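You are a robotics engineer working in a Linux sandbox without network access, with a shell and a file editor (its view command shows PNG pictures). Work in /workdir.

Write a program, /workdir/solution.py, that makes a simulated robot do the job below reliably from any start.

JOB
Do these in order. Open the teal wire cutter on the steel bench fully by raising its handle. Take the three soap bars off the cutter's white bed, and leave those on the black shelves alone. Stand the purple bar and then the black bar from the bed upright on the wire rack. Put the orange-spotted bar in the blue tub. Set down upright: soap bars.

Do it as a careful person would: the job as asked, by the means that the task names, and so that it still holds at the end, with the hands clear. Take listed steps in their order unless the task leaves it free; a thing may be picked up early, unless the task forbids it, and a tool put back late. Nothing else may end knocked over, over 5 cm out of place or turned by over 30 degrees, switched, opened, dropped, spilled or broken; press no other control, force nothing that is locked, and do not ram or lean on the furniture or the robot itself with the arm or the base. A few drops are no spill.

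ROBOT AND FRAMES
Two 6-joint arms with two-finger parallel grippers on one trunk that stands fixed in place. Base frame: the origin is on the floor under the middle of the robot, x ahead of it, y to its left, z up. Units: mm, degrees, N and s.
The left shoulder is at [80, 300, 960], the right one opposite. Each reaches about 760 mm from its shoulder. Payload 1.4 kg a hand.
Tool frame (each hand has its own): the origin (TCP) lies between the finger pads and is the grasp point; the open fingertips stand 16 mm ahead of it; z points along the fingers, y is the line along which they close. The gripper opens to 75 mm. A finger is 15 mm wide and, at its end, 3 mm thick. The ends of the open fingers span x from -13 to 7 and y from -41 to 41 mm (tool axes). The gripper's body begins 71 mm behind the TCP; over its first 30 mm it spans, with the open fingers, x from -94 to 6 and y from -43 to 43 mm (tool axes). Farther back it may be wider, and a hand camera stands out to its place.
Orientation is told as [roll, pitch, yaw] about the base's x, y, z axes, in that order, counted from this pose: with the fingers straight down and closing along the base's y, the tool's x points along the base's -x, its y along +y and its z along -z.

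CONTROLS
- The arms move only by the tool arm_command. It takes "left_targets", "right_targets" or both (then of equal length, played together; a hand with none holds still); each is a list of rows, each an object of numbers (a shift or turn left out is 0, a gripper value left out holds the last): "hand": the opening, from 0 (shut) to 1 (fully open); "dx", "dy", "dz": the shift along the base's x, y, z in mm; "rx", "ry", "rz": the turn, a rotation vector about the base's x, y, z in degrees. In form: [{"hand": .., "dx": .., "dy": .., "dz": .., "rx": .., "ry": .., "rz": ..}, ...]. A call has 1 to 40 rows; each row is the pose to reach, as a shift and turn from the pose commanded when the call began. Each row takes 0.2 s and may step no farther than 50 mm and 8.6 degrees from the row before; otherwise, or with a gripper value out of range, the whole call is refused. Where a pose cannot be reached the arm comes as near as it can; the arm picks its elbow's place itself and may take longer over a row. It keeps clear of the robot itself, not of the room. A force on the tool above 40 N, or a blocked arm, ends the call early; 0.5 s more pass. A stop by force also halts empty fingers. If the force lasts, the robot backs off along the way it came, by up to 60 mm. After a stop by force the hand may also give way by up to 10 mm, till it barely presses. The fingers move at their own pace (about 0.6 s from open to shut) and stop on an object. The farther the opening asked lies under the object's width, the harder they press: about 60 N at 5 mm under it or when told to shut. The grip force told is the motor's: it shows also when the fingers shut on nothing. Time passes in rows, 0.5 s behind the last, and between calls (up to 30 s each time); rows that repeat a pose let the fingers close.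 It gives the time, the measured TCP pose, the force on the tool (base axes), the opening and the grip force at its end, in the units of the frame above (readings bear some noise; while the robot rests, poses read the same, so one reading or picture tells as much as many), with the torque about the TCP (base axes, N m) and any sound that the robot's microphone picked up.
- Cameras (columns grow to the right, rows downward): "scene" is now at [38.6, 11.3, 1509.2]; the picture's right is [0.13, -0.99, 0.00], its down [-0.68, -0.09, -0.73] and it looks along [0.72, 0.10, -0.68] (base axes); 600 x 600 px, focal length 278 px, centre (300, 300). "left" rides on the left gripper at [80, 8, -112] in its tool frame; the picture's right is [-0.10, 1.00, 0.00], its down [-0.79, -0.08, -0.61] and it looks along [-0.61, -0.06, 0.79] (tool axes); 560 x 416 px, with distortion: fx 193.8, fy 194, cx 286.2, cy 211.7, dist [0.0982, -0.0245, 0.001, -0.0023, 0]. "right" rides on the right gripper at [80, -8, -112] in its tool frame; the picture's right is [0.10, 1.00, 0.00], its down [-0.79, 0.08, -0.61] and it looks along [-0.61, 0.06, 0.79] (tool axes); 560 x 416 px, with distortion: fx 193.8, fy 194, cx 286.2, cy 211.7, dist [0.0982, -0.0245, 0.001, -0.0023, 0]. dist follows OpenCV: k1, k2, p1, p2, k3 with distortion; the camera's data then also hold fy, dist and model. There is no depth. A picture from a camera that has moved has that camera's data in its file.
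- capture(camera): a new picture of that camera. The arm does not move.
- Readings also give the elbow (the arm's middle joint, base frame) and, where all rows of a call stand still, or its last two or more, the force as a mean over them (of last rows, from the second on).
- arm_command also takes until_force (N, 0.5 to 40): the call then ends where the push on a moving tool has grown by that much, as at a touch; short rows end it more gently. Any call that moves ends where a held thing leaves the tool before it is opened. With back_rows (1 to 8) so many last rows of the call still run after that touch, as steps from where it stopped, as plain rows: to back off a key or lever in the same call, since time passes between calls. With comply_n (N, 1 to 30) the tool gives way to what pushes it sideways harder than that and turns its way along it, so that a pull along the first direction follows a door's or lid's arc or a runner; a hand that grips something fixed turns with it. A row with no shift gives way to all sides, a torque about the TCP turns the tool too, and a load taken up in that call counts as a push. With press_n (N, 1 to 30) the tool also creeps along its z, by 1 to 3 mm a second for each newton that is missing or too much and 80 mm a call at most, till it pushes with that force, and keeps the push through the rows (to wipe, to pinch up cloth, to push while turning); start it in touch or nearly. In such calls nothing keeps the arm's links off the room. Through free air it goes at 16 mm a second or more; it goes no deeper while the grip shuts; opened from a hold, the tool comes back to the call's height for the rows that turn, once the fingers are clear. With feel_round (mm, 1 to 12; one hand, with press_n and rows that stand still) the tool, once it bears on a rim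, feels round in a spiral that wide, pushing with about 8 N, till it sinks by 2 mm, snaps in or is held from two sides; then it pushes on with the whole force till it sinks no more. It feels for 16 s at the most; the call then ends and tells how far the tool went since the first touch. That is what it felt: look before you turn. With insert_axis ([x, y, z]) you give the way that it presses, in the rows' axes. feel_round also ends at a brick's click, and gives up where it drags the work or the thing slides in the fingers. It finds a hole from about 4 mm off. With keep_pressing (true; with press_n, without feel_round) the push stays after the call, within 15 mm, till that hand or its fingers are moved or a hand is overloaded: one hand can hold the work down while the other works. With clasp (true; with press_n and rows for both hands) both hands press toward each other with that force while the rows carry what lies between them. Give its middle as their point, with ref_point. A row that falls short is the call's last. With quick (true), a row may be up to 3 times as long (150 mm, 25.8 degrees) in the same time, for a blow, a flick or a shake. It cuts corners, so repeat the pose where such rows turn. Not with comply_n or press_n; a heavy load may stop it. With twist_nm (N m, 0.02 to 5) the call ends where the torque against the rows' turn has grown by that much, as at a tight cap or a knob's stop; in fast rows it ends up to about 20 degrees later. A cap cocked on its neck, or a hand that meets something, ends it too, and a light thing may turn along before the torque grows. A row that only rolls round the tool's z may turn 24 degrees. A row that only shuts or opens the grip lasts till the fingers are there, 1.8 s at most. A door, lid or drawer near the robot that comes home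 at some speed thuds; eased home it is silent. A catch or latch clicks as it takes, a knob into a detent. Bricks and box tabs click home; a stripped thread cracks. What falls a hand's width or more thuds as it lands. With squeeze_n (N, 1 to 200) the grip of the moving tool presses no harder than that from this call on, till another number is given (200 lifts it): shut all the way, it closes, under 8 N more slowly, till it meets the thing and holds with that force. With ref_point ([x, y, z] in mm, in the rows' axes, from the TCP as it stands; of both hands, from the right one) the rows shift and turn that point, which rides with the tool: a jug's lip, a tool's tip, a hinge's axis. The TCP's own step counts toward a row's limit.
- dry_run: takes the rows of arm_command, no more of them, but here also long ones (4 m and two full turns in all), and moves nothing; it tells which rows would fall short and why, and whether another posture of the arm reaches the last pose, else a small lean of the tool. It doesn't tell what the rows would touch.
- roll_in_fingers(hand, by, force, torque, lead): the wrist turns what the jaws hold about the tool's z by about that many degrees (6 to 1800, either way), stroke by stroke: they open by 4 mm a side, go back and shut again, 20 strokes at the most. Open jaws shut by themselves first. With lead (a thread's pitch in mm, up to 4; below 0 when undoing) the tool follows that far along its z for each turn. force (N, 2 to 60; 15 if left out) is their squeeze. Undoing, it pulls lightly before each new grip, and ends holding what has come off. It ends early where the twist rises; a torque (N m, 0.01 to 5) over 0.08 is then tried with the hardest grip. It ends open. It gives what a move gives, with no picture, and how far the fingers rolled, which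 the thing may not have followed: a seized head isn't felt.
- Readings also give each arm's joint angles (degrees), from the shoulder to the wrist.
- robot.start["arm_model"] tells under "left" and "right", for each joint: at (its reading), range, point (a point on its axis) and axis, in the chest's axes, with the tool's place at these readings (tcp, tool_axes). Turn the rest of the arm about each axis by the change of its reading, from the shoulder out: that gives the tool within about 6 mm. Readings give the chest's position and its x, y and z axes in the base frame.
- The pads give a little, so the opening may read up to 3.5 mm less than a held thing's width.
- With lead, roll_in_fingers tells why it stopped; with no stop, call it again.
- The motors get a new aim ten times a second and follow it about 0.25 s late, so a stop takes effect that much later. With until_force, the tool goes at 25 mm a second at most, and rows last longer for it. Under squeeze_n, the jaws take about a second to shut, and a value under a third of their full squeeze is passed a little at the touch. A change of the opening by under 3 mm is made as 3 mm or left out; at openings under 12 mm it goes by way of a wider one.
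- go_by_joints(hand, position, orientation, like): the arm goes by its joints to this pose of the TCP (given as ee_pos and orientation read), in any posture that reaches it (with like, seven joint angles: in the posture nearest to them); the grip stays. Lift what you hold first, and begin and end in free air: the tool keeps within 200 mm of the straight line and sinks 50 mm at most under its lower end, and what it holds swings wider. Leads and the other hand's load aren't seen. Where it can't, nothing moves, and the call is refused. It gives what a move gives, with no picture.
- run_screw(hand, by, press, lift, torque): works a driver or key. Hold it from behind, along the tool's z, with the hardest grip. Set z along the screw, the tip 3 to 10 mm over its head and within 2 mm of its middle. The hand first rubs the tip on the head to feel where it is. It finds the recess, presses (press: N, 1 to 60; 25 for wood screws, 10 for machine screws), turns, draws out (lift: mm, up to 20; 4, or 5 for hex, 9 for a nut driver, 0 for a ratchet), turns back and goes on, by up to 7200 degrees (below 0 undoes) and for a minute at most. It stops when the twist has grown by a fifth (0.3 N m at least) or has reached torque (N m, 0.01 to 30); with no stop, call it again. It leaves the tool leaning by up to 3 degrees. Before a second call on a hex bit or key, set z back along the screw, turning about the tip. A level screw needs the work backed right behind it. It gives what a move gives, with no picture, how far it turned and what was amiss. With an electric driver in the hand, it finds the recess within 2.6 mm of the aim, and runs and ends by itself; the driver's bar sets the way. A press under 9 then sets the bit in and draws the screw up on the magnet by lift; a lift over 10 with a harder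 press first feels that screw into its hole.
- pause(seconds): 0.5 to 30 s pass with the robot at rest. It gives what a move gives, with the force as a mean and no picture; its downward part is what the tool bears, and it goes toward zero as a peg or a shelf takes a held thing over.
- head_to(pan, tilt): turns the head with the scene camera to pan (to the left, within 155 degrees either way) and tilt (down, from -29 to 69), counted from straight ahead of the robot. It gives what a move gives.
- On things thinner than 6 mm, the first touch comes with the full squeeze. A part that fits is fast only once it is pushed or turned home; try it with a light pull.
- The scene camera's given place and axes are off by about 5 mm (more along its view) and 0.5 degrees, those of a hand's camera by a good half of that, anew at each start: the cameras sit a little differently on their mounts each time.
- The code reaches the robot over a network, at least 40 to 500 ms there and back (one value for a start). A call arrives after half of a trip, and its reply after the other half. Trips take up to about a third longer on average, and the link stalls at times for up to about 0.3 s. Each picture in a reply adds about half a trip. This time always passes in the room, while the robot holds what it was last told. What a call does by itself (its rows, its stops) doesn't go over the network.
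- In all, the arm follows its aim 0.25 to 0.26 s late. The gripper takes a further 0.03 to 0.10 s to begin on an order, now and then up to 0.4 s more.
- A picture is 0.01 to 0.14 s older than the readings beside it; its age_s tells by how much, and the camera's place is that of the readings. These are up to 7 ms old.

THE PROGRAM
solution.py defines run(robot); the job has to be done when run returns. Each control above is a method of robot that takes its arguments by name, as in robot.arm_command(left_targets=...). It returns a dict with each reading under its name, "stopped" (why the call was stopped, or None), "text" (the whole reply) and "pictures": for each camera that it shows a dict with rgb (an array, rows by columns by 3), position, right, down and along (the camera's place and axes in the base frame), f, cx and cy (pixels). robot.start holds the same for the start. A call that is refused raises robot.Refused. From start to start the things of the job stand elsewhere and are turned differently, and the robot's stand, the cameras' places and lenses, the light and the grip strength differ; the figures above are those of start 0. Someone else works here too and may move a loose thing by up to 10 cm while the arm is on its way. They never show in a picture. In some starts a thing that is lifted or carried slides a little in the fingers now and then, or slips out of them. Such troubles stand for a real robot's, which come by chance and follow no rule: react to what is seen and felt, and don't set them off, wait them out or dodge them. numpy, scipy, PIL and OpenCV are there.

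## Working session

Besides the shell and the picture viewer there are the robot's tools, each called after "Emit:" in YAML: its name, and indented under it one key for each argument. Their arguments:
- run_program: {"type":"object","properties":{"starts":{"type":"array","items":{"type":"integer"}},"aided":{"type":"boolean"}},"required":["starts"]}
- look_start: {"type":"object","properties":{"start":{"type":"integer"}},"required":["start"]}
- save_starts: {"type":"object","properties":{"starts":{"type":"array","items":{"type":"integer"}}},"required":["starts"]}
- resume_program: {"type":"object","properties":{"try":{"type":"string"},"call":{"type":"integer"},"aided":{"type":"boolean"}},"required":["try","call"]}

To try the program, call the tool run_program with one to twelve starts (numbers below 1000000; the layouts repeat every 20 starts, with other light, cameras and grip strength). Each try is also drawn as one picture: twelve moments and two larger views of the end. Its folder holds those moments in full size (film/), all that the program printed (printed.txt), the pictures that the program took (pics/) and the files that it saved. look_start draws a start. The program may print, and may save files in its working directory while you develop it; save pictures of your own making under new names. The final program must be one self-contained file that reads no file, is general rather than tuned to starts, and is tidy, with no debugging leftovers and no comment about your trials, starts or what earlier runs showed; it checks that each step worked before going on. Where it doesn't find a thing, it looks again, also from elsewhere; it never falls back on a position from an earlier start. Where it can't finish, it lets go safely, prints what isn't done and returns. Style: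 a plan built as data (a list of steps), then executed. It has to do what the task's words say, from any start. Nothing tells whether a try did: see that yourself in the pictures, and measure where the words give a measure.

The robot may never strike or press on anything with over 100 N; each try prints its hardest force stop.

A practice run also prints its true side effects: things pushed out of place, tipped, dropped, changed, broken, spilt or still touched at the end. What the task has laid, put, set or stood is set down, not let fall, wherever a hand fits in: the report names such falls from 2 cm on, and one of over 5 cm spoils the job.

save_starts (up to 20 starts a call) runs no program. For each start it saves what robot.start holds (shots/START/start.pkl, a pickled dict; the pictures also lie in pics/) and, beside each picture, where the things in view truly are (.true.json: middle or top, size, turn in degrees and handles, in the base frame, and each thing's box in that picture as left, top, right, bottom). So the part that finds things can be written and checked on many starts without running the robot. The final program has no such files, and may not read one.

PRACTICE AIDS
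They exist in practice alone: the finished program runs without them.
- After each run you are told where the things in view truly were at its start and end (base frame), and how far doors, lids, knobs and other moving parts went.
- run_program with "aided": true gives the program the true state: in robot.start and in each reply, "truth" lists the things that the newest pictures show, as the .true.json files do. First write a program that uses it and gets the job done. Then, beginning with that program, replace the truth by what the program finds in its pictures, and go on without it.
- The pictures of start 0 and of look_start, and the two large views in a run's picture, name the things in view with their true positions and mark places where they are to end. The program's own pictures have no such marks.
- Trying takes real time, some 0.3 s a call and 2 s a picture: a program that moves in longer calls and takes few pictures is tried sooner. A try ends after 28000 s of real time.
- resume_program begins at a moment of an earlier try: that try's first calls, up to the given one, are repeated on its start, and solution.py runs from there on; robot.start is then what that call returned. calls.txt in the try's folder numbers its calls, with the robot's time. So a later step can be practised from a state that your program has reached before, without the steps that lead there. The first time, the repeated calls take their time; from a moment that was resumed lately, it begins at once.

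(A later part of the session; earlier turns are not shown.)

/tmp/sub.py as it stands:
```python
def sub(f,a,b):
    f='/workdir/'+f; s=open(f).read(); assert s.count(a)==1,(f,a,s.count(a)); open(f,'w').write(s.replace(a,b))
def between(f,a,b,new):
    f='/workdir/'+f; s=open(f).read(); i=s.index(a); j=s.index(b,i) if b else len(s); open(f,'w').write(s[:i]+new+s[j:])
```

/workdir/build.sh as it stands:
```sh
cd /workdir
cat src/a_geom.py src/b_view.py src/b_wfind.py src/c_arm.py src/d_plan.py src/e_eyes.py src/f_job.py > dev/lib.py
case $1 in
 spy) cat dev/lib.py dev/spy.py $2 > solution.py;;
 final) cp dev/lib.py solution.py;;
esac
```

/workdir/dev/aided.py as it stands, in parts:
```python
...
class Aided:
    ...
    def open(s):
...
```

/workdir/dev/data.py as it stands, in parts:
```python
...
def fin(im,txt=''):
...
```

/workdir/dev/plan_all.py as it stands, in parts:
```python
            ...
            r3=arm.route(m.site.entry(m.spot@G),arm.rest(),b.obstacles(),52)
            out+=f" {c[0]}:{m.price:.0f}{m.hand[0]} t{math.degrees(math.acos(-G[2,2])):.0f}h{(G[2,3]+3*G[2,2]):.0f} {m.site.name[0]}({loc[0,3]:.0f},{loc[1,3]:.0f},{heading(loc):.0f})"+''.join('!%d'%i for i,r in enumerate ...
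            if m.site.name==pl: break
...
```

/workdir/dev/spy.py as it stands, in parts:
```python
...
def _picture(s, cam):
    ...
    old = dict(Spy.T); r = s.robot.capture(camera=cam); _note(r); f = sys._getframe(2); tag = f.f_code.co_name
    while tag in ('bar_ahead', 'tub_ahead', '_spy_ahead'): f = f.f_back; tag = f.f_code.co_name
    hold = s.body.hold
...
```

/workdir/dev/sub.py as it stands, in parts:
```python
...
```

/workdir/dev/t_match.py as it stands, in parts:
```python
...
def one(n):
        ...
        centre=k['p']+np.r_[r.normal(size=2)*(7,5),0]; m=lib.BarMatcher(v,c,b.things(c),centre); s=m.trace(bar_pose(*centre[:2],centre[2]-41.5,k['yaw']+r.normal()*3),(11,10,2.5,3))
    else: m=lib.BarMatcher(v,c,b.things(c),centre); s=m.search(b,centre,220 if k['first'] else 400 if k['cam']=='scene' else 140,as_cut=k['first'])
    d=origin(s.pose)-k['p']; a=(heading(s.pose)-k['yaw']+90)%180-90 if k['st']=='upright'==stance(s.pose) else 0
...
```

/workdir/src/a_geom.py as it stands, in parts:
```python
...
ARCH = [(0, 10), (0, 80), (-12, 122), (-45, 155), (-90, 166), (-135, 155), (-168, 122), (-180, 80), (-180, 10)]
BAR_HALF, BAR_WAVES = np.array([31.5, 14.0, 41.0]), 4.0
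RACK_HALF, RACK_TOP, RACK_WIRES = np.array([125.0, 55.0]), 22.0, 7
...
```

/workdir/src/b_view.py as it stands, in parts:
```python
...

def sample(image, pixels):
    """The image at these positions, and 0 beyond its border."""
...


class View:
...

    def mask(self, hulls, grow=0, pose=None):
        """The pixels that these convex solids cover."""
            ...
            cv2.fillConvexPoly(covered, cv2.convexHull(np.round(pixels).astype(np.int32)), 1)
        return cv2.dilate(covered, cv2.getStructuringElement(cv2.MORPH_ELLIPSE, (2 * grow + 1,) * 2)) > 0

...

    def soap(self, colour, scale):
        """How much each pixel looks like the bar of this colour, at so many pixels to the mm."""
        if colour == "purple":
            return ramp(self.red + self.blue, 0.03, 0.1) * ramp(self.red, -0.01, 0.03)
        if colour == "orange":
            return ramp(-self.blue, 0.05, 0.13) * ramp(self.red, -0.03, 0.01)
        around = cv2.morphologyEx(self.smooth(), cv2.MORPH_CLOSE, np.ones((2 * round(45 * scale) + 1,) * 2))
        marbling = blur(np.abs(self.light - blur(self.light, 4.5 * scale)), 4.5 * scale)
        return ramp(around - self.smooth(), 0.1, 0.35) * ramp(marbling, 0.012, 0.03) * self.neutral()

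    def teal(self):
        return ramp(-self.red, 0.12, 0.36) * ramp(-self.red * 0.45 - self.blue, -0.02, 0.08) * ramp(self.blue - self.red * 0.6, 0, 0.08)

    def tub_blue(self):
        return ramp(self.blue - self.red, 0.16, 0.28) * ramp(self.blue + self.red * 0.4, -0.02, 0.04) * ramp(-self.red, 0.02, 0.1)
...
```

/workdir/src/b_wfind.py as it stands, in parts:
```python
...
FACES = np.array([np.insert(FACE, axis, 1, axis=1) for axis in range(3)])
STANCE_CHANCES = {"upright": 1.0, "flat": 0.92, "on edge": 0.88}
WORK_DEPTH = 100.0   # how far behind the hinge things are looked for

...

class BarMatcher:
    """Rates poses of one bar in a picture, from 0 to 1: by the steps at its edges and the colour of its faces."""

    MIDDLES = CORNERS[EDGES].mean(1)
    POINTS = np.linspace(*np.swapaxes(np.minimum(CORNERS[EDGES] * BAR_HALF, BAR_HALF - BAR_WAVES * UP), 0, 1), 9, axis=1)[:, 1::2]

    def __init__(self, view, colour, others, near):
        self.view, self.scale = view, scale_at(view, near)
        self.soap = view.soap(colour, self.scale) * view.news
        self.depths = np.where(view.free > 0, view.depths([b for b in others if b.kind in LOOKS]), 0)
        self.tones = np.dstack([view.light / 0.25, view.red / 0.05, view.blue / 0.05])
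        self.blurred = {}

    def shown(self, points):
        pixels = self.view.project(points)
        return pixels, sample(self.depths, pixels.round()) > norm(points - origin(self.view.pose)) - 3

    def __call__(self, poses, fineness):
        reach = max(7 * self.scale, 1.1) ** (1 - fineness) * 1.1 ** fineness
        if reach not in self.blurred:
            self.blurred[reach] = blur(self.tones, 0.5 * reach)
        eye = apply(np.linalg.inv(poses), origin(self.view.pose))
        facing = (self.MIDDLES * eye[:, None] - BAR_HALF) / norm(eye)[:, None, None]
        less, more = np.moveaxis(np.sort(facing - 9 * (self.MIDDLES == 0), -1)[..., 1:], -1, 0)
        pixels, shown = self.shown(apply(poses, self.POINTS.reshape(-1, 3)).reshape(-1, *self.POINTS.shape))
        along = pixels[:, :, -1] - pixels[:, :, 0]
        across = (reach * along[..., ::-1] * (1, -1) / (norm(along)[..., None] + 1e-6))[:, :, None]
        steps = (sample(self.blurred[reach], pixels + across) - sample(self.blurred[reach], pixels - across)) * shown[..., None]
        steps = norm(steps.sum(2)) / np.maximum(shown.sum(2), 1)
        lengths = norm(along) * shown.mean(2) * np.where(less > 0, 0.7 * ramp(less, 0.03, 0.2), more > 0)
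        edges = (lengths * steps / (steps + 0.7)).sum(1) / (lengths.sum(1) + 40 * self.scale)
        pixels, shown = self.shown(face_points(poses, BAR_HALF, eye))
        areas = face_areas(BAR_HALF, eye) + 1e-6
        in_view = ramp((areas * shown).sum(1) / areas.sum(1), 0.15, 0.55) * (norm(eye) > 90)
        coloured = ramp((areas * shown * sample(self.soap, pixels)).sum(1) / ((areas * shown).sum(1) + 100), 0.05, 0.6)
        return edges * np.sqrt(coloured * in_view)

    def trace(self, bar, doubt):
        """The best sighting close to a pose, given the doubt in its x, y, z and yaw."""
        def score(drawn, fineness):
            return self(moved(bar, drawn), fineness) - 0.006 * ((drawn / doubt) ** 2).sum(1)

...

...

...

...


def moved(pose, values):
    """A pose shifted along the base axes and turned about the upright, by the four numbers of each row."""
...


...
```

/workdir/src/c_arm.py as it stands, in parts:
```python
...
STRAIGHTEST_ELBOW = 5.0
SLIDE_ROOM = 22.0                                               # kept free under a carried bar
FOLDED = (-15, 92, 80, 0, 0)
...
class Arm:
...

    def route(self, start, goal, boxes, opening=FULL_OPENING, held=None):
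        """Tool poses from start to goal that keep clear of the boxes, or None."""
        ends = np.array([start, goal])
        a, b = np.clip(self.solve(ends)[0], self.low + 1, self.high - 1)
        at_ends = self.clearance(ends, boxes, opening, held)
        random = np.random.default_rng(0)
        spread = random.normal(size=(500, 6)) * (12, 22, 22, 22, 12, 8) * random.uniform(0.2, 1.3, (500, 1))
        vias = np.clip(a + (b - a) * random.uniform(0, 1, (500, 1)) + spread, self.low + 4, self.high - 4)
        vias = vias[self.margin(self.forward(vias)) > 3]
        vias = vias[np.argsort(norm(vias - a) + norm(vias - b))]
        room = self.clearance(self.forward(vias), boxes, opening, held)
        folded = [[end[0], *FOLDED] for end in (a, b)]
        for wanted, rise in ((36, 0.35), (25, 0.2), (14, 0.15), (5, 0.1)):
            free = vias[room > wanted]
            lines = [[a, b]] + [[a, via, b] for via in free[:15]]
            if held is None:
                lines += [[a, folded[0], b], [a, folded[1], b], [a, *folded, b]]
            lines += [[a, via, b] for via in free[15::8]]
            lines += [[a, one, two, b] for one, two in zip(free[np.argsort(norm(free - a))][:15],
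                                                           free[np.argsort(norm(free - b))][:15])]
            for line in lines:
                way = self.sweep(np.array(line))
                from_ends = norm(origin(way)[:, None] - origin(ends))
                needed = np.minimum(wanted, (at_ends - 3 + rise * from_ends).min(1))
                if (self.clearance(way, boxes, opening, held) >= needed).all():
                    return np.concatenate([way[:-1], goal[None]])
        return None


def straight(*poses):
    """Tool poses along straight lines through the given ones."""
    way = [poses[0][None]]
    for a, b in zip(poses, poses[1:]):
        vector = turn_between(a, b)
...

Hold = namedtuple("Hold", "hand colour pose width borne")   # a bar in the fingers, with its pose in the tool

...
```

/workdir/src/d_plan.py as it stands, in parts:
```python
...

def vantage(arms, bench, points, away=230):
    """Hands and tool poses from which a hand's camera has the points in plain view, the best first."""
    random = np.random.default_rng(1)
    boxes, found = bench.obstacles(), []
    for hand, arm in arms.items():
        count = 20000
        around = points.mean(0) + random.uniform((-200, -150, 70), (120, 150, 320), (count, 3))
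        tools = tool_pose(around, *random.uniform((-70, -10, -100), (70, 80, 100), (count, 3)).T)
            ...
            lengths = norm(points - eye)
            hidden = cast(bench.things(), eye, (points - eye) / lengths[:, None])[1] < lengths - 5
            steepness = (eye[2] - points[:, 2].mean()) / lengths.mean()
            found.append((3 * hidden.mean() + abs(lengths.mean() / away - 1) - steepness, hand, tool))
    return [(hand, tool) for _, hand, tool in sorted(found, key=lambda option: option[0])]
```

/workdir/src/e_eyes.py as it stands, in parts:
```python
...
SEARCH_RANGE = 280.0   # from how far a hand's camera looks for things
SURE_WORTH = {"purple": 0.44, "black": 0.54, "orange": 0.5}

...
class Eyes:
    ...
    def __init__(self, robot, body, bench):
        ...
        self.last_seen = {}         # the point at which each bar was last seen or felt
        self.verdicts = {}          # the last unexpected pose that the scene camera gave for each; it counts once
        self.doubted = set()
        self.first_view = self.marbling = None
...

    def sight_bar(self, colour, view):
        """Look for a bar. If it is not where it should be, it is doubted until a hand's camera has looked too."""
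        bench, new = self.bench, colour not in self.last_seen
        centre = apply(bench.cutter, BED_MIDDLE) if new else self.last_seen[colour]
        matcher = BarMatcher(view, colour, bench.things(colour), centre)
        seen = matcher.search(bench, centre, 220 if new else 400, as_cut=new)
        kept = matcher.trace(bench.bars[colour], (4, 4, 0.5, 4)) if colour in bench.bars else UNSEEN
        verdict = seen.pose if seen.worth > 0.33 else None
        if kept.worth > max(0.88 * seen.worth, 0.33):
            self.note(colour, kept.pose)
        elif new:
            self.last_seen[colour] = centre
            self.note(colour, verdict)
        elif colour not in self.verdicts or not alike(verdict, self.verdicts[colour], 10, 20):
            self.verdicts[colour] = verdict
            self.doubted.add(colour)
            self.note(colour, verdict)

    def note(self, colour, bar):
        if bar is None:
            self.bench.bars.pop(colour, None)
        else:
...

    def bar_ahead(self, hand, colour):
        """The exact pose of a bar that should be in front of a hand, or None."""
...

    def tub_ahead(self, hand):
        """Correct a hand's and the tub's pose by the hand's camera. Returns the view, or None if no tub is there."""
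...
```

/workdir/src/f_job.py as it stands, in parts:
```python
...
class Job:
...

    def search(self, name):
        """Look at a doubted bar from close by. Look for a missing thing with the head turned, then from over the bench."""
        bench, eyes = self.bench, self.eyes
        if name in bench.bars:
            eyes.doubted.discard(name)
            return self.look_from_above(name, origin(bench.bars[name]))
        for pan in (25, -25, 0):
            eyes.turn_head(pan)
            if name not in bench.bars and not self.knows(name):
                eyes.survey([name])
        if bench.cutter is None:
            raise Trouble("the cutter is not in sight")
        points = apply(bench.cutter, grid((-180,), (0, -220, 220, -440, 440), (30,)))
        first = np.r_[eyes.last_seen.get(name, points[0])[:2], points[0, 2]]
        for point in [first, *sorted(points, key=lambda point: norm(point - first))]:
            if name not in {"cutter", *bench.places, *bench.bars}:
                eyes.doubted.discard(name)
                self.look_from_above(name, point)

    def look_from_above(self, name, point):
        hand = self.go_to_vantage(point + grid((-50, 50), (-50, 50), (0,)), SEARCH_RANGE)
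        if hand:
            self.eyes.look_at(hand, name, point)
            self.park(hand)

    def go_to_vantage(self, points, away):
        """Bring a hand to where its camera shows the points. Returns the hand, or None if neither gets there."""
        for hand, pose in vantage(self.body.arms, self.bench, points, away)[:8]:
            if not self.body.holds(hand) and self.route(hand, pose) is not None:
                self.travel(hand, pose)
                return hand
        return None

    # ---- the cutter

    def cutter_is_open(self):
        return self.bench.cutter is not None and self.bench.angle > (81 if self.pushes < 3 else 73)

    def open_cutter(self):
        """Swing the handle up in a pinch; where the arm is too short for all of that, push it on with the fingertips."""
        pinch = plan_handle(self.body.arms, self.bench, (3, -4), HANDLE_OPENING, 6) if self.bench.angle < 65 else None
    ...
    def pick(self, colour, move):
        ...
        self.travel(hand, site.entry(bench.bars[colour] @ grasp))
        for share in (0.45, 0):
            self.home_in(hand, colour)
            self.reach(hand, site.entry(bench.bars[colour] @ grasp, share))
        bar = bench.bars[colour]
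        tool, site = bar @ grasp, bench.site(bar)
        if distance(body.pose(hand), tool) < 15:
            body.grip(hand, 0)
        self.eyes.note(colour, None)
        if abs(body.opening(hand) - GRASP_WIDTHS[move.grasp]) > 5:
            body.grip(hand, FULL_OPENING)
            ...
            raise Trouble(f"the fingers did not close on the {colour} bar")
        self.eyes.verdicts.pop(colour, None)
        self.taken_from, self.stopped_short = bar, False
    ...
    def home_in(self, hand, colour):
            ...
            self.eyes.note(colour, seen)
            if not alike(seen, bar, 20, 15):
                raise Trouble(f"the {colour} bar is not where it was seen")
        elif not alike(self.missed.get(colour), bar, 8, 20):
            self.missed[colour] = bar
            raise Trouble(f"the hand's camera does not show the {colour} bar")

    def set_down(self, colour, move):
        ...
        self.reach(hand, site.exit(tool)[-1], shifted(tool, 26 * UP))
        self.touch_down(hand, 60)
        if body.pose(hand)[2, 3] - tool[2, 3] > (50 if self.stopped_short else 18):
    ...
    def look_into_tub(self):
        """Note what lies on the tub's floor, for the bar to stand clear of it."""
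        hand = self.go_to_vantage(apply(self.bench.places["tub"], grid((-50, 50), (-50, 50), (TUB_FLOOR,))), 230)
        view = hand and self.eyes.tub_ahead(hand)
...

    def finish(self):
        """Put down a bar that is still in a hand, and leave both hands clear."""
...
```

```bash
pkill -f t_tune.py; cd /workdir/dev && cp -r ../src src_v2 && python - <<'E'
from sub import *
between('src/b_view.py','    def soap(self, colour, scale):','    def teal(self):','''    def soap(self, colour, scale):
        """How much each pixel looks like part of the bar of this colour, at so many pixels to the mm."""
        if colour == "purple":
            marks = ramp(self.red + self.blue, 0.03, 0.1) * ramp(self.red, -0.01, 0.03)
        elif colour == "orange":
            marks = ramp(-self.blue, 0.05, 0.13) * ramp(self.red, -0.03, 0.01)
        else:
            around = cv2.morphologyEx(self.smooth(), cv2.MORPH_CLOSE, np.ones((2 * round(45 * scale) + 1,) * 2))
            veins = blur(np.abs(self.light - blur(self.light, 4.5 * scale)), 4.5 * scale)
            marks = ramp(around - self.smooth(), 0.1, 0.35) * ramp(veins, 0.012, 0.03) * self.neutral()
            marks = cv2.morphologyEx(marks * self.news, cv2.MORPH_OPEN, disc(2.5 * scale))
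        return cv2.morphologyEx(np.minimum(marks, self.news), cv2.MORPH_CLOSE, disc(9 * scale))

''')
sub('src/b_view.py','''def sample(image, pixels):''','''def disc(radius):
    return cv2.getStructuringElement(cv2.MORPH_ELLIPSE, (2 * max(round(radius), 1) + 1,) * 2)


def sample(image, pixels):''')
sub('src/b_view.py','''cv2.dilate(covered, cv2.getStructuringElement(cv2.MORPH_ELLIPSE, (2 * grow + 1,) * 2)) > 0''','''cv2.dilate(covered, disc(grow)) > 0''')
sub('src/b_view.py','def mask(self, hulls, grow=0, pose=None)','def mask(self, hulls, grow=1, pose=None)')
between('src/b_wfind.py','class BarMatcher:','def moved(pose','''class BarMatcher:
    """Rates poses of one bar in a picture, from 0 to 1: by the steps at its edges and the colour of its faces."""

    MIDDLES = CORNERS[EDGES].mean(1)
    POINTS = np.linspace(*np.swapaxes(np.minimum(CORNERS[EDGES] * BAR_HALF, BAR_HALF - 2 * UP), 0, 1), 13, axis=1)[:, 1::2]

    def __init__(self, view, colour, others, near):
        self.view, self.scale = view, scale_at(view, near)
        self.soap = view.soap(colour, self.scale)
        self.depths = np.where(view.free > 0, view.depths([b for b in others if b.kind in LOOKS]), 0)
        self.tones = np.dstack([view.light / 0.25, view.red / 0.05, view.blue / 0.05])
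        self.blurred = {}

    def __call__(self, poses, fineness):
        in_view, coloured = self.faces(poses)
        return self.edges(poses, fineness) * np.sqrt(ramp(in_view, 0.15, 0.55) * ramp(coloured, 0.05, 0.6))

    def shown(self, points):
        pixels = self.view.project(points)
        return pixels, sample(self.depths, pixels.round()) > norm(points - origin(self.view.pose)) - 3

    def faces(self, poses):
        """The share of the bar that is in view, and the share of that which has its colour."""
        eye = apply(np.linalg.inv(poses), origin(self.view.pose))
        pixels, shown = self.shown(face_points(poses, BAR_HALF, eye))
        areas = face_areas(BAR_HALF, eye) + 1e-6
        seen = (areas * shown).sum(1)
        return seen / areas.sum(1) * (norm(eye) > 70), (areas * shown * sample(self.soap, pixels)).sum(1) / (seen + 100)

    def edges(self, poses, fineness):
        """How well the bar's edges lie on steps in the picture that have its colour on their inner side only."""
        reach = max(7 * self.scale, 1.1) ** (1 - fineness) * max(0.7 * self.scale, 1.1) ** fineness
        if reach not in self.blurred:
            self.blurred[reach] = blur(self.tones, 0.5 * reach)
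        eye = apply(np.linalg.inv(poses), origin(self.view.pose))
        facing = (self.MIDDLES * eye[:, None] - BAR_HALF) / norm(eye)[:, None, None]
        less, more = np.moveaxis(np.sort(facing - 9 * (self.MIDDLES == 0), -1)[..., 1:], -1, 0)
        pixels, shown = self.shown(apply(poses, self.POINTS.reshape(-1, 3)).reshape(-1, *self.POINTS.shape))
        along = pixels[:, :, -1] - pixels[:, :, 0]
        out = along[..., ::-1] * (1, -1) / (norm(along)[..., None] + 1e-6)
        out = (out * np.sign((out * (pixels[:, :, 0] - pixels.mean((1, 2))[:, None])).sum(-1, keepdims=True)))[:, :, None]
        steps = sample(self.blurred[reach], pixels + reach * out) - sample(self.blurred[reach], pixels - reach * out)
        steps = norm(steps[:, :, :-2] + steps[:, :, 1:-1] + steps[:, :, 2:])[:, :, (0, 0, 1, 2, 3, 3)] / 3
        inside, outside = (sample(self.soap, pixels + side * max(4 * self.scale, reach + 0.5) * out) for side in (-1, 1))
        credit = steps / (steps + 1) * (0.6 + 0.4 * inside) * (1 - 0.4 * outside * (less <= 0)[..., None])
        lengths = (norm(along) * np.where(less > 0, 0.8 * ramp(less, 0.03, 0.2), more > 0))[..., None] * shown / 6
        return (lengths * credit).sum((1, 2)) / (lengths.sum((1, 2)) + 40 * self.scale)

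    def trace(self, bar, doubt):
        """The best sighting close to a pose, given the doubt in its x, y, z and yaw."""
        def score(drawn, fineness):
            return self(moved(bar, drawn), fineness) - 0.006 * ((drawn / doubt) ** 2).sum(1)

        values, worth = climb(score, np.zeros(4), doubt, 8, 600)
        return Sighting(moved(bar, values), worth)

    def search(self, bench, centre, reach, as_cut=False):
        """For each stance, the best sighting of the bar at rest within reach of a point; the best of them first.

        As cut, it stands upright on the bed, more or less in line with the wires.
        """
        height = BENCH_TOP + 50
        within = (norm((level(self.view, height) - centre)[..., :2]) < reach + 40) & on_bench(self.view, bench, height) & (self.depths > 0)
        seeds = np.vstack([grid(x + span(48, 8), y + span(40, 8), range(0, 180, 20))
                           for x, y in blobs(self.view, self.soap * within, 35 * self.scale, height, 3)])
        found = []
        for stance in ["upright"] if as_cut else STANCES:
            def resting(values):
                return bar_pose(*values.T[:2], bench.support(values)[1], values.T[2], stance)

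            def score(drawn, fineness):
                poses = resting(drawn)
                local = np.linalg.inv(bench.cutter) @ poses
                likely = (local[:, 0, 3] > BENCH_FRONT) & (local[:, 0, 3] < WORK_DEPTH)
                if as_cut:
                    likely = (bench.support(drawn)[0] == "bed") * (1 - 0.1 * np.abs(local[:, 1, 0]))
                return self(poses, fineness) * likely - 0.03 * (norm(drawn[:, :2] - centre[:2]) / reach) ** 2

            values, worth = climb(score, None, (8, 8, 15), 7, 900, seeds)
            found.append(Sighting(resting(values), worth))
        return sorted(found, key=lambda sighting: -sighting.worth)


''')
sub('src/b_wfind.py','''STANCE_CHANCES = {"upright": 1.0, "flat": 0.92, "on edge": 0.88}
''','')
sub('src/a_geom.py','BAR_HALF, BAR_WAVES = np.array([31.5, 14.0, 41.0]), 4.0','BAR_HALF = np.array([31.5, 14.0, 41.0])')
sub('dev/t_match.py',"as_cut=k['first'])","as_cut=k['first'])[0]")
E
cd ..; sh build.sh lib; cd dev; OMP_NUM_THREADS=1 python t_match.py "k['st']!='lean'"; cat > t_neg.py <<'E'
from t_match import *
kind=lambda k:'scene' if k['cam']=='scene' else 'trace' if k['tag'] in ('home_in','set_down') else 'above'
def neg(n):
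    k=CASES[n]; v=view_of(k); b=k['bench']; c=k['c']; r=np.random.default_rng(n)
    if kind(k)=='trace':
        p=k['p']+about('z',k['yaw'])[:3,1]*r.choice([-1,1])*r.uniform(50,70); return lib.BarMatcher(v,c,b.things(c),p).trace(bar_pose(*p[:2],p[2]-41.5,k['yaw']),(11,10,2.5,3)).worth
    v.hide_box(frame(k['p']),np.array([52,52,52.])); return lib.BarMatcher(v,c,b.things(c),k['p']).search(b,k['p'],400 if k['cam']=='scene' else 140)[0].worth
sel=[n for n,k in enumerate(CASES) if not k['first'] and (kind(k)=='trace' or n%2)]
W=Pool(2).map(neg,sel,4)
for kd in ('scene','above','trace'): print(kd,[(c,np.sort([round(100*w) for n,w in zip(sel,W) if kind(CASES[n])==kd and CASES[n]['c']==c])[-5:].tolist()) for c in COLOURS])
E
OMP_NUM_THREADS=1 python t_neg.py
```

```text
scene up  | p 35/38 e3.0 w0.44,0.52 bad<0.54 | b 36/37 e3.8 w0.34,0.53 bad<0.45 | o 35/35 e2.3 w0.55,0.59 bad<0.00
scene ly  | p 3/4 e2.0 w0.32,0.52 bad<0.29 | b 3/3 e4.3 w0.37,0.39 bad<0.00 | o 4/4 e3.1 w0.58,0.62 bad<0.00
above up  | p 7/7 e2.5 w0.44,0.52 bad<0.00 | b 8/10 e2.7 w0.36,0.41 bad<0.45 | o 3/4 e3.9 w0.54,0.56 bad<0.51
above ly  | p 7/9 e9.7 w0.32,0.37 bad<0.22 | b 5/7 e2.8 w0.30,0.35 bad<0.40 | o 8/8 e2.5 w0.54,0.61 bad<0.00
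trace up  | p 37/38 e5.0 w0.36,0.47 bad<0.29 | b 35/35 e6.1 w0.41,0.57 bad<0.00 | o 32/32 e4.2 w0.52,0.59 bad<0.00
scene [('purple', [11, 11, 11, 12, 13]), ('black', [37, 37, 38, 39, 45]), ('orange', [19, 20, 21, 23, 26])]
above [('purple', [7, 10, 11, 18, 22]), ('black', [31, 33, 34, 34, 37]), ('orange', [4, 4, 9, 11, 12])]
trace [('purple', [32, 33, 33, 34, 36]), ('black', [35, 37, 39, 41, 42]), ('orange', [40, 41, 44, 46, 49])]
```

```bash
cd /workdir/dev && python - <<'E'
from sub import *
sub('src/b_wfind.py','''    def search(self, bench, centre, reach, as_cut=False):
''','''    def straightness(self, bar):
        """How straight, from 0 to 1, the long edges at that end of a bar look which is taken for its top."""
        eye = apply(np.linalg.inv(bar), origin(self.view.pose))
        along, out = span(BAR_HALF[0] - 4, 2), span(9, 0.5)
        sides = (-1, 1) if eye[2] > BAR_HALF[2] + 30 else (np.sign(eye[1]),)
        tones, rates = blur(self.tones, 0.5 * self.scale), []
        for side in sides:
            pixels, shown = self.shown(apply(bar, grid(along, (side * BAR_HALF[1],), BAR_HALF[2] + out)).reshape(len(along), -1, 3))
            strip = sample(tones, pixels)
            steps = (strip[:, 3:] - strip[:, :-3]) * shown[:, 3:, None]
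            lines = grid(span(7, 0.5), span(0.12, 0.02)) @ [0 * along + 1, along]
            columns = np.clip(np.round(2 * lines + (len(out) - 4) / 2).astype(int), 0, len(out) - 4)
            rates.append(norm(steps[np.arange(len(along)), columns].mean(1)).max() / (norm(steps).max(1).mean() + 0.1))
        return np.mean(rates)

    def search(self, bench, centre, reach, as_cut=False):
''')
E
cd ..; sh build.sh lib; cd dev; cat > t_wave.py <<'E'
from t_match import *
R=[r for r in pickle.load(open('/tmp/last.pkl','rb')) if CASES[r[0]]['tag']=='<module>' and CASES[r[0]]['cam']!='scene' and r[4]==CASES[r[0]]['st'] and norm(r[2])<15]; ims=[]
for n,s,d,a,st in R:
    k=CASES[n]; v=view_of(k); m=lib.BarMatcher(v,k['c'],k['bench'].things(k['c']),k['p']); A,B=m.straightness(s.pose),m.straightness(s.pose@about('x',180))
    if st=='upright': print('%.2f'%(B-A),end=' '); continue
    top=s.pose if A<B else s.pose@about('x',180); px=v.project(apply(s.pose,CORNERS*BAR_HALF)); z=190/np.ptp(px,axis=0).max()
    im=overlay(v,[Box(s.pose,BAR_HALF,'x')],z); cv2.circle(im,tuple((v.project(apply(top,np.array([[0,0,48.]])))[0]*z).astype(int).tolist()),5,(0,255,0),-1)
    ims.append(fin(crop(im,v,origin(s.pose),z,260,260)[::-1,::-1],'%d %.2f %.2f'%(n,min(A,B),max(A,B))))
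tile(ims,7)
E
OMP_NUM_THREADS=1 python t_wave.py
```

```text
-0.04 -0.04 -0.11 0.10 -0.16 -0.16 -0.25 -0.11 0.45 0.15 -0.66 0.15 0.72 0.46 -0.25 -0.03 0.34 
```

View /workdir/pics/m.png

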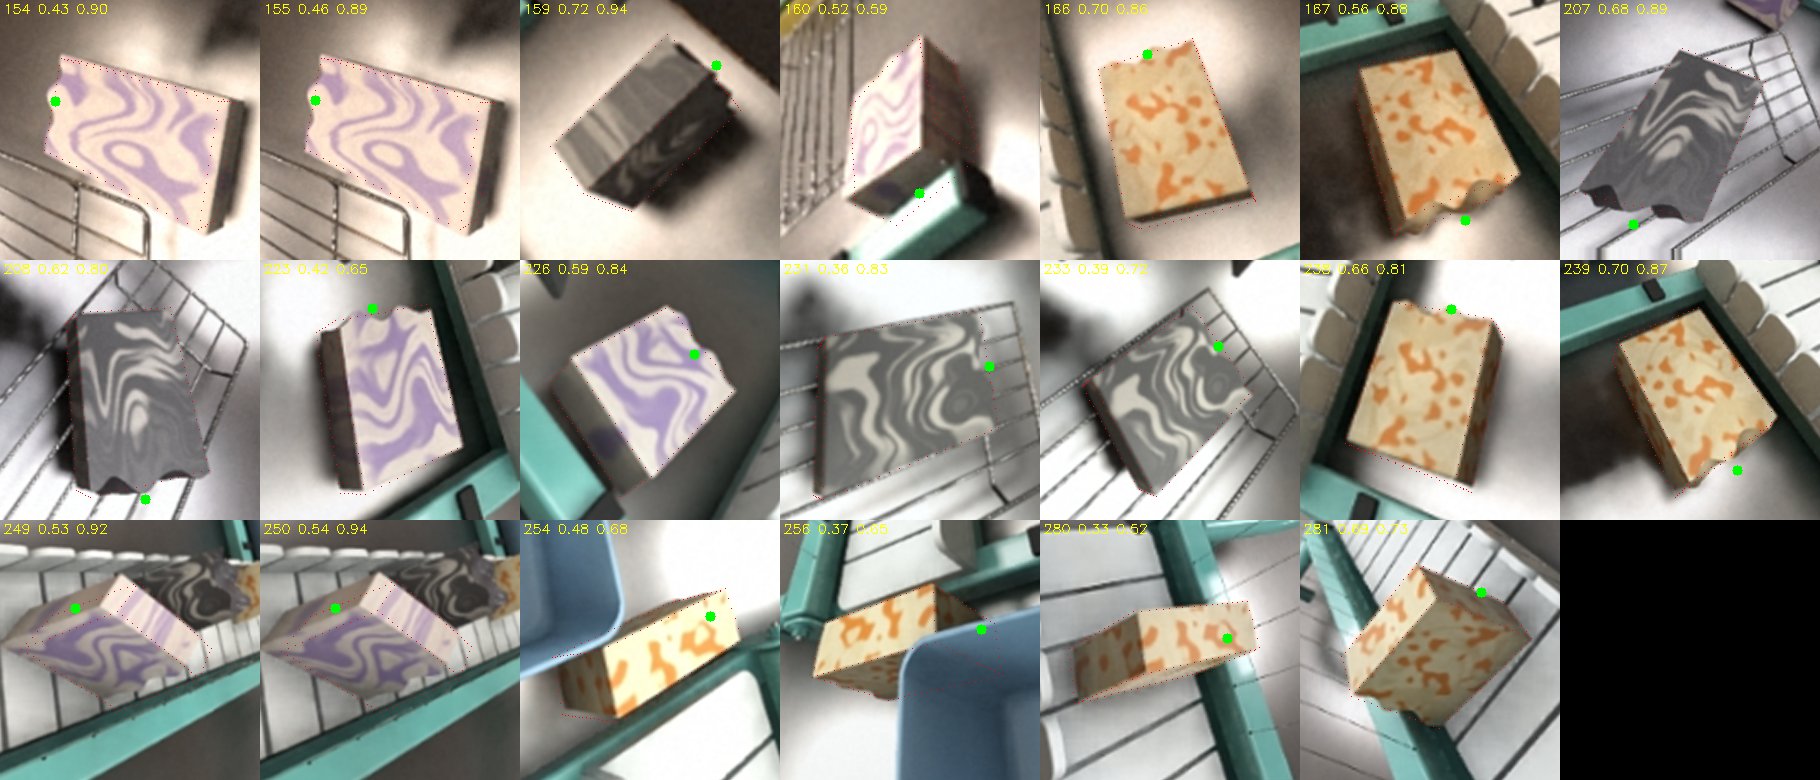

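```bash
cd /workdir/dev && python - <<'E'
from sub import *
# ---- straightness: one face only
between('src/b_wfind.py','    def straightness(self, bar):','    def search(self','''    def straightness(self, bar):
        """How straight, from 0 to 1, the edge of the bar's broad face looks at the end that is taken for its top."""
        side = np.sign(apply(np.linalg.inv(bar), origin(self.view.pose))[1])
        along, out = span(BAR_HALF[0] - 4, 2), span(9, 0.5)
        points = grid(along, (side * BAR_HALF[1],), BAR_HALF[2] + out).reshape(len(along), len(out), 3)
        strip = sample(blur(self.tones, 0.5 * self.scale), self.view.project(apply(bar, points)))
        steps = strip[:, 3:] - strip[:, :-3]
        lines = grid(span(7, 0.5), span(0.12, 0.02)) @ [0 * along + 1, along]
        columns = np.clip(np.round(2 * lines + (len(out) - 4) / 2).astype(int), 0, len(out) - 4)
        return norm(steps[np.arange(len(along)), columns].mean(1)).max() / (norm(steps).max(1).mean() + 0.1)

    def wavy_end_up(self, bar):
        """The pose, turned end over end if need be, whose top is the bar's wavy end."""
        return min(bar, bar @ about("y", 180), key=self.straightness)

''')
# ---- routes
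between('src/c_arm.py','    def route(self, start, goal','def straight(','''    def route(self, start, goal, boxes, opening=FULL_OPENING, held=None):
        """Tool poses from start to goal that keep well clear of the boxes, and low with a bar; or None."""
        ends = np.array([start, goal])
        at_ends, best, least = self.clearance(ends, boxes, opening, held), None, np.inf
        for line in self.detours(ends, partial(self.clearance, boxes=boxes, opening=opening, held=held)):
            way = self.sweep(np.array(line))
            price = norm(np.diff(line, axis=0)).sum() / 10 + (held is not None) * origin(way)[:, 2].max() / 6
            if price < least:
                room, from_ends = self.clearance(way, boxes, opening, held), norm(origin(way)[:, None] - origin(ends))
                needed, wanted = (np.minimum(most, (at_ends - 3 + rise * from_ends).min(1)) for most, rise in ((5, 0.1), (36, 0.35)))
                price += (wanted - room).max(initial=0) ** 2 / (8 if held is None else 25)
                if price < least and (room >= needed).all():
                    best, least = np.concatenate([way[:-1], goal[None]]), price
        return best

    def detours(self, ends, clearance):
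        """Chains of postures between two tool poses: the direct one, and some by way of free places."""
        a, b = np.clip(self.solve(ends)[0], self.low + 1, self.high - 1)
        random = np.random.default_rng(0)
        spread = random.normal(size=(700, 6)) * (12, 22, 22, 22, 12, 8) * random.uniform(0.1, 1.3, (700, 1))
        vias = np.clip(a + (b - a) * random.uniform(0, 1, (700, 1)) + spread, self.low + 4, self.high - 4)
        vias = vias[self.margin(self.forward(vias)) > 3]
        vias = vias[np.argsort(norm(vias - a) + norm(vias - b))]
        room = clearance(self.forward(vias))
        folded = [[end[0], *FOLDED] for end in (a, b)]
        lines = [[a, b], [a, folded[0], b], [a, folded[1], b], [a, *folded, b]]
        for free in (vias[room > 34], vias[room > 12]):
            lines += [[a, via, b] for via in [*free[:20], *free[20::8]]]
            lines += [[a, one, two, b] for one, two in zip(*(free[np.argsort(norm(free - end))][:20] for end in (a, b)))]
        return lines


''')
sub('src/c_arm.py','SLIDE_ROOM = 22.0 ','SLIDE_ROOM = 15.0 ')
sub('src/c_arm.py','Hold = namedtuple("Hold", "hand colour pose width borne")','Hold = namedtuple("Hold", "hand colour pose width borne")')
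# ---- vantage
sub('src/d_plan.py','''def vantage(arms, bench, points, away=230):
    """Hands and tool poses from which a hand's camera has the points in plain view, the best first."""''','''def vantage(arms, bench, points, away, facing=UP):
    """Hands and tool poses from which a hand's camera has the points in plain view, along an axis; the best first."""''')
sub('src/d_plan.py','''            steepness = (eye[2] - points[:, 2].mean()) / lengths.mean()
            found.append((3 * hidden.mean() + abs(lengths.mean() / away - 1) - steepness, hand, tool))''','''            squareness = abs((eye - points.mean(0)) @ facing) / lengths.mean()
            found.append((3 * hidden.mean() + abs(lengths.mean() / away - 1) - squareness, hand, tool))''')
sub('src/d_plan.py','''cast(bench.things(), eye, (points - eye) / lengths[:, None])[1] < lengths - 5''','''cast(screens, eye, (points - eye) / lengths[:, None])[1] < lengths - 5''')
sub('src/d_plan.py','''    boxes, found = bench.obstacles(), []
    for hand, arm in arms.items():
        count''','''    boxes, found = bench.obstacles(), []
    screens = [b for b in bench.things() if not (b.kind in COLOURS and gap([b], points.mean(0)) < 20)]
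    for hand, arm in arms.items():
        count''')
# ---- eyes
sub('src/e_eyes.py','SURE_WORTH = {"purple": 0.44, "black": 0.54, "orange": 0.5}','LEAST_WORTH = {"purple": 0.26, "black": 0.32, "orange": 0.37}')
sub('src/e_eyes.py','''        self.verdicts = {}          # the last unexpected pose that the scene camera gave for each; it counts once
''','''        self.from_afar = {}         # the scene camera's matcher for each, and its sightings
        self.verdicts = {colour: [] for colour in COLOURS}   # the unexpected poses that it gave; each counts once
''')
between('src/e_eyes.py','    def sight_bar(self, colour, view):','    def note(self','''    def sight_bar(self, colour, view):
        """Look for a bar. If it is not where it should be, it is doubted until a hand's camera has looked too."""
        bench, new, bar = self.bench, colour not in self.last_seen, self.bench.bars.get(colour)
        centre = self.last_seen.setdefault(colour, apply(bench.cutter, BED_MIDDLE))
        matcher = BarMatcher(view, colour, bench.things(colour), centre)
        if bar is not None and matcher.faces(bar[None])[0] < 0.4:
            return
        sightings = matcher.search(bench, centre, 220 if new else 400, as_cut=new)
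        self.from_afar[colour] = matcher, sightings
        kept = UNSEEN if bar is None else matcher.trace(bar, (5, 5, 0.5, 4))
        verdict = sightings[0].pose if sightings[0].worth > LEAST_WORTH[colour] else None
        if kept.worth > max(0.88 * sightings[0].worth, LEAST_WORTH[colour]):
            self.note(colour, kept.pose)
        elif new:
            self.note(colour, verdict)
        elif not any(alike(verdict, earlier, 10, 20) for earlier in self.verdicts[colour]):
            self.verdicts[colour].append(verdict)
            self.doubted.add(colour)
            self.note(colour, verdict)

''')
between('src/e_eyes.py','    def bar_ahead(self','    def tub_ahead','''    def close_matcher(self, hand, colour, point):
        return BarMatcher(self.hand_view(hand, ignoring=colour), colour, self.bench.things(colour), point)

    def bar_ahead(self, hand, colour):
        """The exact pose of a bar that should be in front of a hand, or None."""
        bar = self.bench.bars[colour]
        matcher = self.close_matcher(hand, colour, origin(bar))
        seen = matcher.trace(bar, (11, 10, 2.5, 3 if is_upright(bar) else 6))
        self.marbling = Marbling(matcher, seen.pose)
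        sure = seen.worth > LEAST_WORTH[colour] + (0.07 if is_upright(bar) else 0)
        return shifted(seen.pose, UP * (bar_foot(bar) - bar_foot(seen.pose)) / 2) if sure else None

    def look_at(self, hand, name, point):
        """Look for a thing round a point that a hand's camera is aimed at. A bar's pose should suit both cameras."""
        if name in PLACES:
            return self.sight_place(name, self.hand_view(hand))
        close = self.close_matcher(hand, name, point)
        far, guesses = self.from_afar[name]
        options = close.search(self.bench, point, 140) + [close.trace(guess.pose, (9, 9, 2, 8)) for guess in guesses]
        best = max(options, key=lambda option: option.worth + 0.8 * far.trace(option.pose, (7, 7, 1, 4)).worth)
        if best.worth > LEAST_WORTH[name] - 0.04:
            self.note(name, best.pose)

    def tell_ends(self, hand, colour):
        """Find out which end of a lying bar is its top."""
        bar = self.bench.bars[colour]
        matcher = self.close_matcher(hand, colour, origin(bar))
        self.note(colour, matcher.wavy_end_up(matcher.trace(bar, (7, 7, 2, 6)).pose))

''')
# ---- job
between('src/f_job.py','    def search(self, name):','    # ---- the cutter','''    def search(self, name):
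        """Look at a doubted bar from close by, or for a missing thing from elsewhere."""
        bars = self.bench.bars
        if name in bars:
            self.look_from_above(name, origin(bars[name]))
        else:
            self.look_around(name)
        if name in bars and not is_upright(bars[name]):
            face = apply(bars[name], grid((-35, 35), (0,), (-50, 50)))
            with self.at_vantage(face, 210, bars[name][:3, 1]) as hand:
                self.eyes.tell_ends(hand, name)

    def look_around(self, name):
        """Look with the head turned to either side, then from over one part of the bench after the other."""
        bench, eyes = self.bench, self.eyes
        for pan in (25, -25, 0):
            eyes.turn_head(pan)
            if name not in bench.bars and not self.knows(name):
                eyes.survey([name])
        if bench.cutter is None:
            raise Trouble("the cutter is not in sight")
        points = apply(bench.cutter, grid((-180,), (0, -220, 220, -440, 440), (30,)))
        first = np.r_[eyes.last_seen.get(name, points[0])[:2], points[0, 2]]
        for point in [first, *sorted(points, key=lambda point: norm(point - first))]:
            if name not in {"cutter", *bench.places, *bench.bars}:
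                with contextlib.suppress(Trouble):
                    self.look_from_above(name, point)

    def look_from_above(self, name, point):
        self.eyes.doubted.discard(name)
        with self.at_vantage(point + grid((-50, 50), (-50, 50), (0,)), SEARCH_RANGE) as hand:
            self.eyes.look_at(hand, name, point)

    @contextlib.contextmanager
    def at_vantage(self, points, away, facing=UP):
        """Bring an empty hand to where its camera shows the points, and park it afterwards."""
        options = [option for option in vantage(self.body.arms, self.bench, points, away, facing) if not self.body.holds(option[0])]
        hand, pose = next((option for option in options[:8] if self.route(*option) is not None), (None, None))
        if hand is None:
            raise Trouble("no hand gets a view of the place")
        self.travel(hand, pose)
        yield hand
        self.park(hand)

''')
between('src/f_job.py','        for share in (0.45, 0):','        bar = bench.bars[colour]\n        tool, site','''        self.home_in(hand, colour)
        if distance(body.aim[hand], site.entry(bench.bars[colour] @ grasp)) > 15:
            self.reach(hand, site.entry(bench.bars[colour] @ grasp))
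            self.home_in(hand, colour)
        self.reach(hand, site.entry(bench.bars[colour] @ grasp, 0.45))
        self.home_in(hand, colour)
        self.reach(hand, bench.bars[colour] @ grasp)
''')
sub('src/f_job.py','self.eyes.verdicts.pop(colour, None)','self.eyes.verdicts[colour].clear()')
sub('src/f_job.py','''            if not alike(seen, bar, 20, 15):''','''            if not alike(seen, bar, 30, 15):''')
sub('src/f_job.py','''        elif not alike(self.missed.get(colour), bar, 8, 20):
            self.missed[colour] = bar
''','''        elif not alike(self.missed.get(colour), bar, 15, 20):
            self.missed[colour] = bar
            self.eyes.doubted.add(colour)
''')
between('src/f_job.py','''        hand = self.go_to_vantage(apply(self.bench.places["tub"]''','    def finish(self)','''        self.bench.crumbs = []
        with self.at_vantage(apply(self.bench.places["tub"], grid((-50, 50), (-50, 50), (TUB_FLOOR,))), 230) as hand:
            view = self.eyes.tub_ahead(hand)
            self.bench.crumbs = find_crumbs(view, self.bench.places["tub"]) if view else []

''')
sub('src/f_job.py','self.touch_down(hand, 60)','self.touch_down(hand, 72)')
sub('dev/spy.py',"while tag in ('bar_ahead', 'tub_ahead', '_spy_ahead')","while tag in ('bar_ahead', 'tub_ahead', '_spy_ahead', 'close_matcher')")
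sub('dev/plan_all.py',"""+''.join('!%d'""","""+(' z%.0f'%(r2[:,2,3].max()-890) if r2 is not None else '')+''.join('!%d'""")
E
cd ..; sh build.sh lib; export OMP_NUM_THREADS=1; (python dev/plan_all.py 0 1 2 3 4 5 6 7  > /tmp/a.txt & python dev/plan_all.py 12 13 14 15 16 17 18 19 > /tmp/b.txt; wait); cat /tmp/a.txt /tmp/b.txt | sed 's/\[.*\] |//; s/([^)]*)//g'; cd dev;  python t_held5.py '01[23]_*'
```

```text
0  p:0r t55h0 r z134 b:2r t65h0 r z201 o:7l t40h0 t z170 13s
1  p:0l t55h0 r z134 b:0l t55h0 r z162 o:8l t45h10 t z186 21s
2  p:0r t55h0 r z140 b:0r t60h0 r z139 o:14l t65h20 t z189 10s
3  p:5r t60h0 r z133 b:4r t60h0 r z134 o:24r t70h20 t z189 9s
4  p:0r t60h0 r z134 b:2r t70h0 r z133 o:11l t55h10 t z185 14s
5  p:0r t55h0 r z134 b:0r t55h0 r z134 o:9l t50h10 t z183 11s
6  p:0r t55h0 r z134 b:0l t60h0 r z134 o:7l t40h0 t z172 16s
7  p:36l t75h20 b z153 p:10r t60h6 r z139 b:24l t65h0 b z133 b:9r t60h0 r z126 o:11l t60h20 t z196 14s
12  p:0r t55h0 r z134 b:0r t60h0 r z194 o:8l t45h10 t z183 10s
13  p:0r t55h0 r z134 b:0l t55h0 r z134 o:7l t40h0 t z172 19s
14  p:0r t55h0 r z135 b:0r t55h0 r z134 o:7l t40h0 t z170 13s
15  p:0r t55h0 r z143 b:3r t70h0 r z133 o:7l t40h0 t z170 13s
16  p:0r t55h0 r z134 b:0l t60h0 r z134 o:7l t40h0 t z172 16s
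17  p:0r t60h0 r z134 b:2r t70h0 r z217 o:11l t55h10 t z185 13s
18  p:1r t50h0 r z134 b:1r t55h0 r z141 o:8l t45h10 t z184 13s
19  p:3r t55h0 r z134 b:3r t60h0 r z152 o:8l t45h10 t z183 10s
2_28:14 b 0.86 [-3  0 -7  1] | 2_31:23 o 0.97 [-3  0 -6 -6] | 2_31:14 b 0.57 [ -3  -1 -10  -2] | 3_21:42 o 0.72 [ 7  1 -9  5] | 3_29:28 o 0.82 [  2   1 -12   5] | 3_21:40 o 0.67 [ 8  1 -9  7] | 2_28:23 o 0.70 [  4   1 -10  10] | 2_29:10 p 0.85 [  7   0 -34  -6] | 2_29:7 p 0.77 [  8   0 -33 -12] | 2_29:23 b 0.76 [  7   0 -39  -3] | 2_29:20 b 0.77 [  9   0 -40  -3] | 2_29:17 b 0.62 [ 12   0 -39 -10] | 3_29:14 b 0.77 [ -5   0 -42  -1] | 3_29:16 b 0.83 [ -3   0 -46  -2] | 41 [-0.8 -0.  -2.7 -0.2] [2.3 1.1 3.  2.4] [53.3 55.4 55.5 55.6 56.6 56.9 58.7 60. ] 0.22772455215454102
```

```bash
cd /workdir && ls && cat build.sh && wc -l src/*.py && ls dev tries 2>/dev/null | head -100
```

```text
build.sh
dev
pics
runs
shots
solution.py
src
start0
summ.py
cd /workdir
cat src/a_geom.py src/b_view.py src/b_wfind.py src/c_arm.py src/d_plan.py src/e_eyes.py src/f_job.py > dev/lib.py
case $1 in
 spy) cat dev/lib.py dev/spy.py $2 > solution.py;;
 final) cp dev/lib.py solution.py;;
esac
  202 src/a_geom.py
  297 src/b_view.py
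  245 src/b_wfind.py
  267 src/c_arm.py
  271 src/d_plan.py
  179 src/e_eyes.py
  360 src/f_job.py
 1821 total
dev:
aided.py
b_view_old.py
base0.py
bundle.py
data.py
drop.py
e1.py
e2.py
e3.py
eyes_truth.py
fit0.py
kin0.py
layouts.py
lib.py
mk_cases.py
mont.py
par.json
plan_all.py
scenes.pkl
spy.py
src_v1
src_v2
sub.py
t_ahead.py
t_bar.py
t_bars.py
t_cutter.py
t_diag.py
t_hand.py
t_held.py
t_held2.py
t_held3.py
t_held4.py
t_held5.py
t_match.py
t_neg.py
t_pre.py
t_pre2.py
t_scene.py
t_tune.py
t_wave.py
v1.py
vis0.py
w1.py
w10.py
w11.py
w12.py
w13.py
w14.py
w2.py
w3.py
w4.py
w5.py
w6.py
w7.py
w8.py
w9.py
x1.py
zoom.py
```

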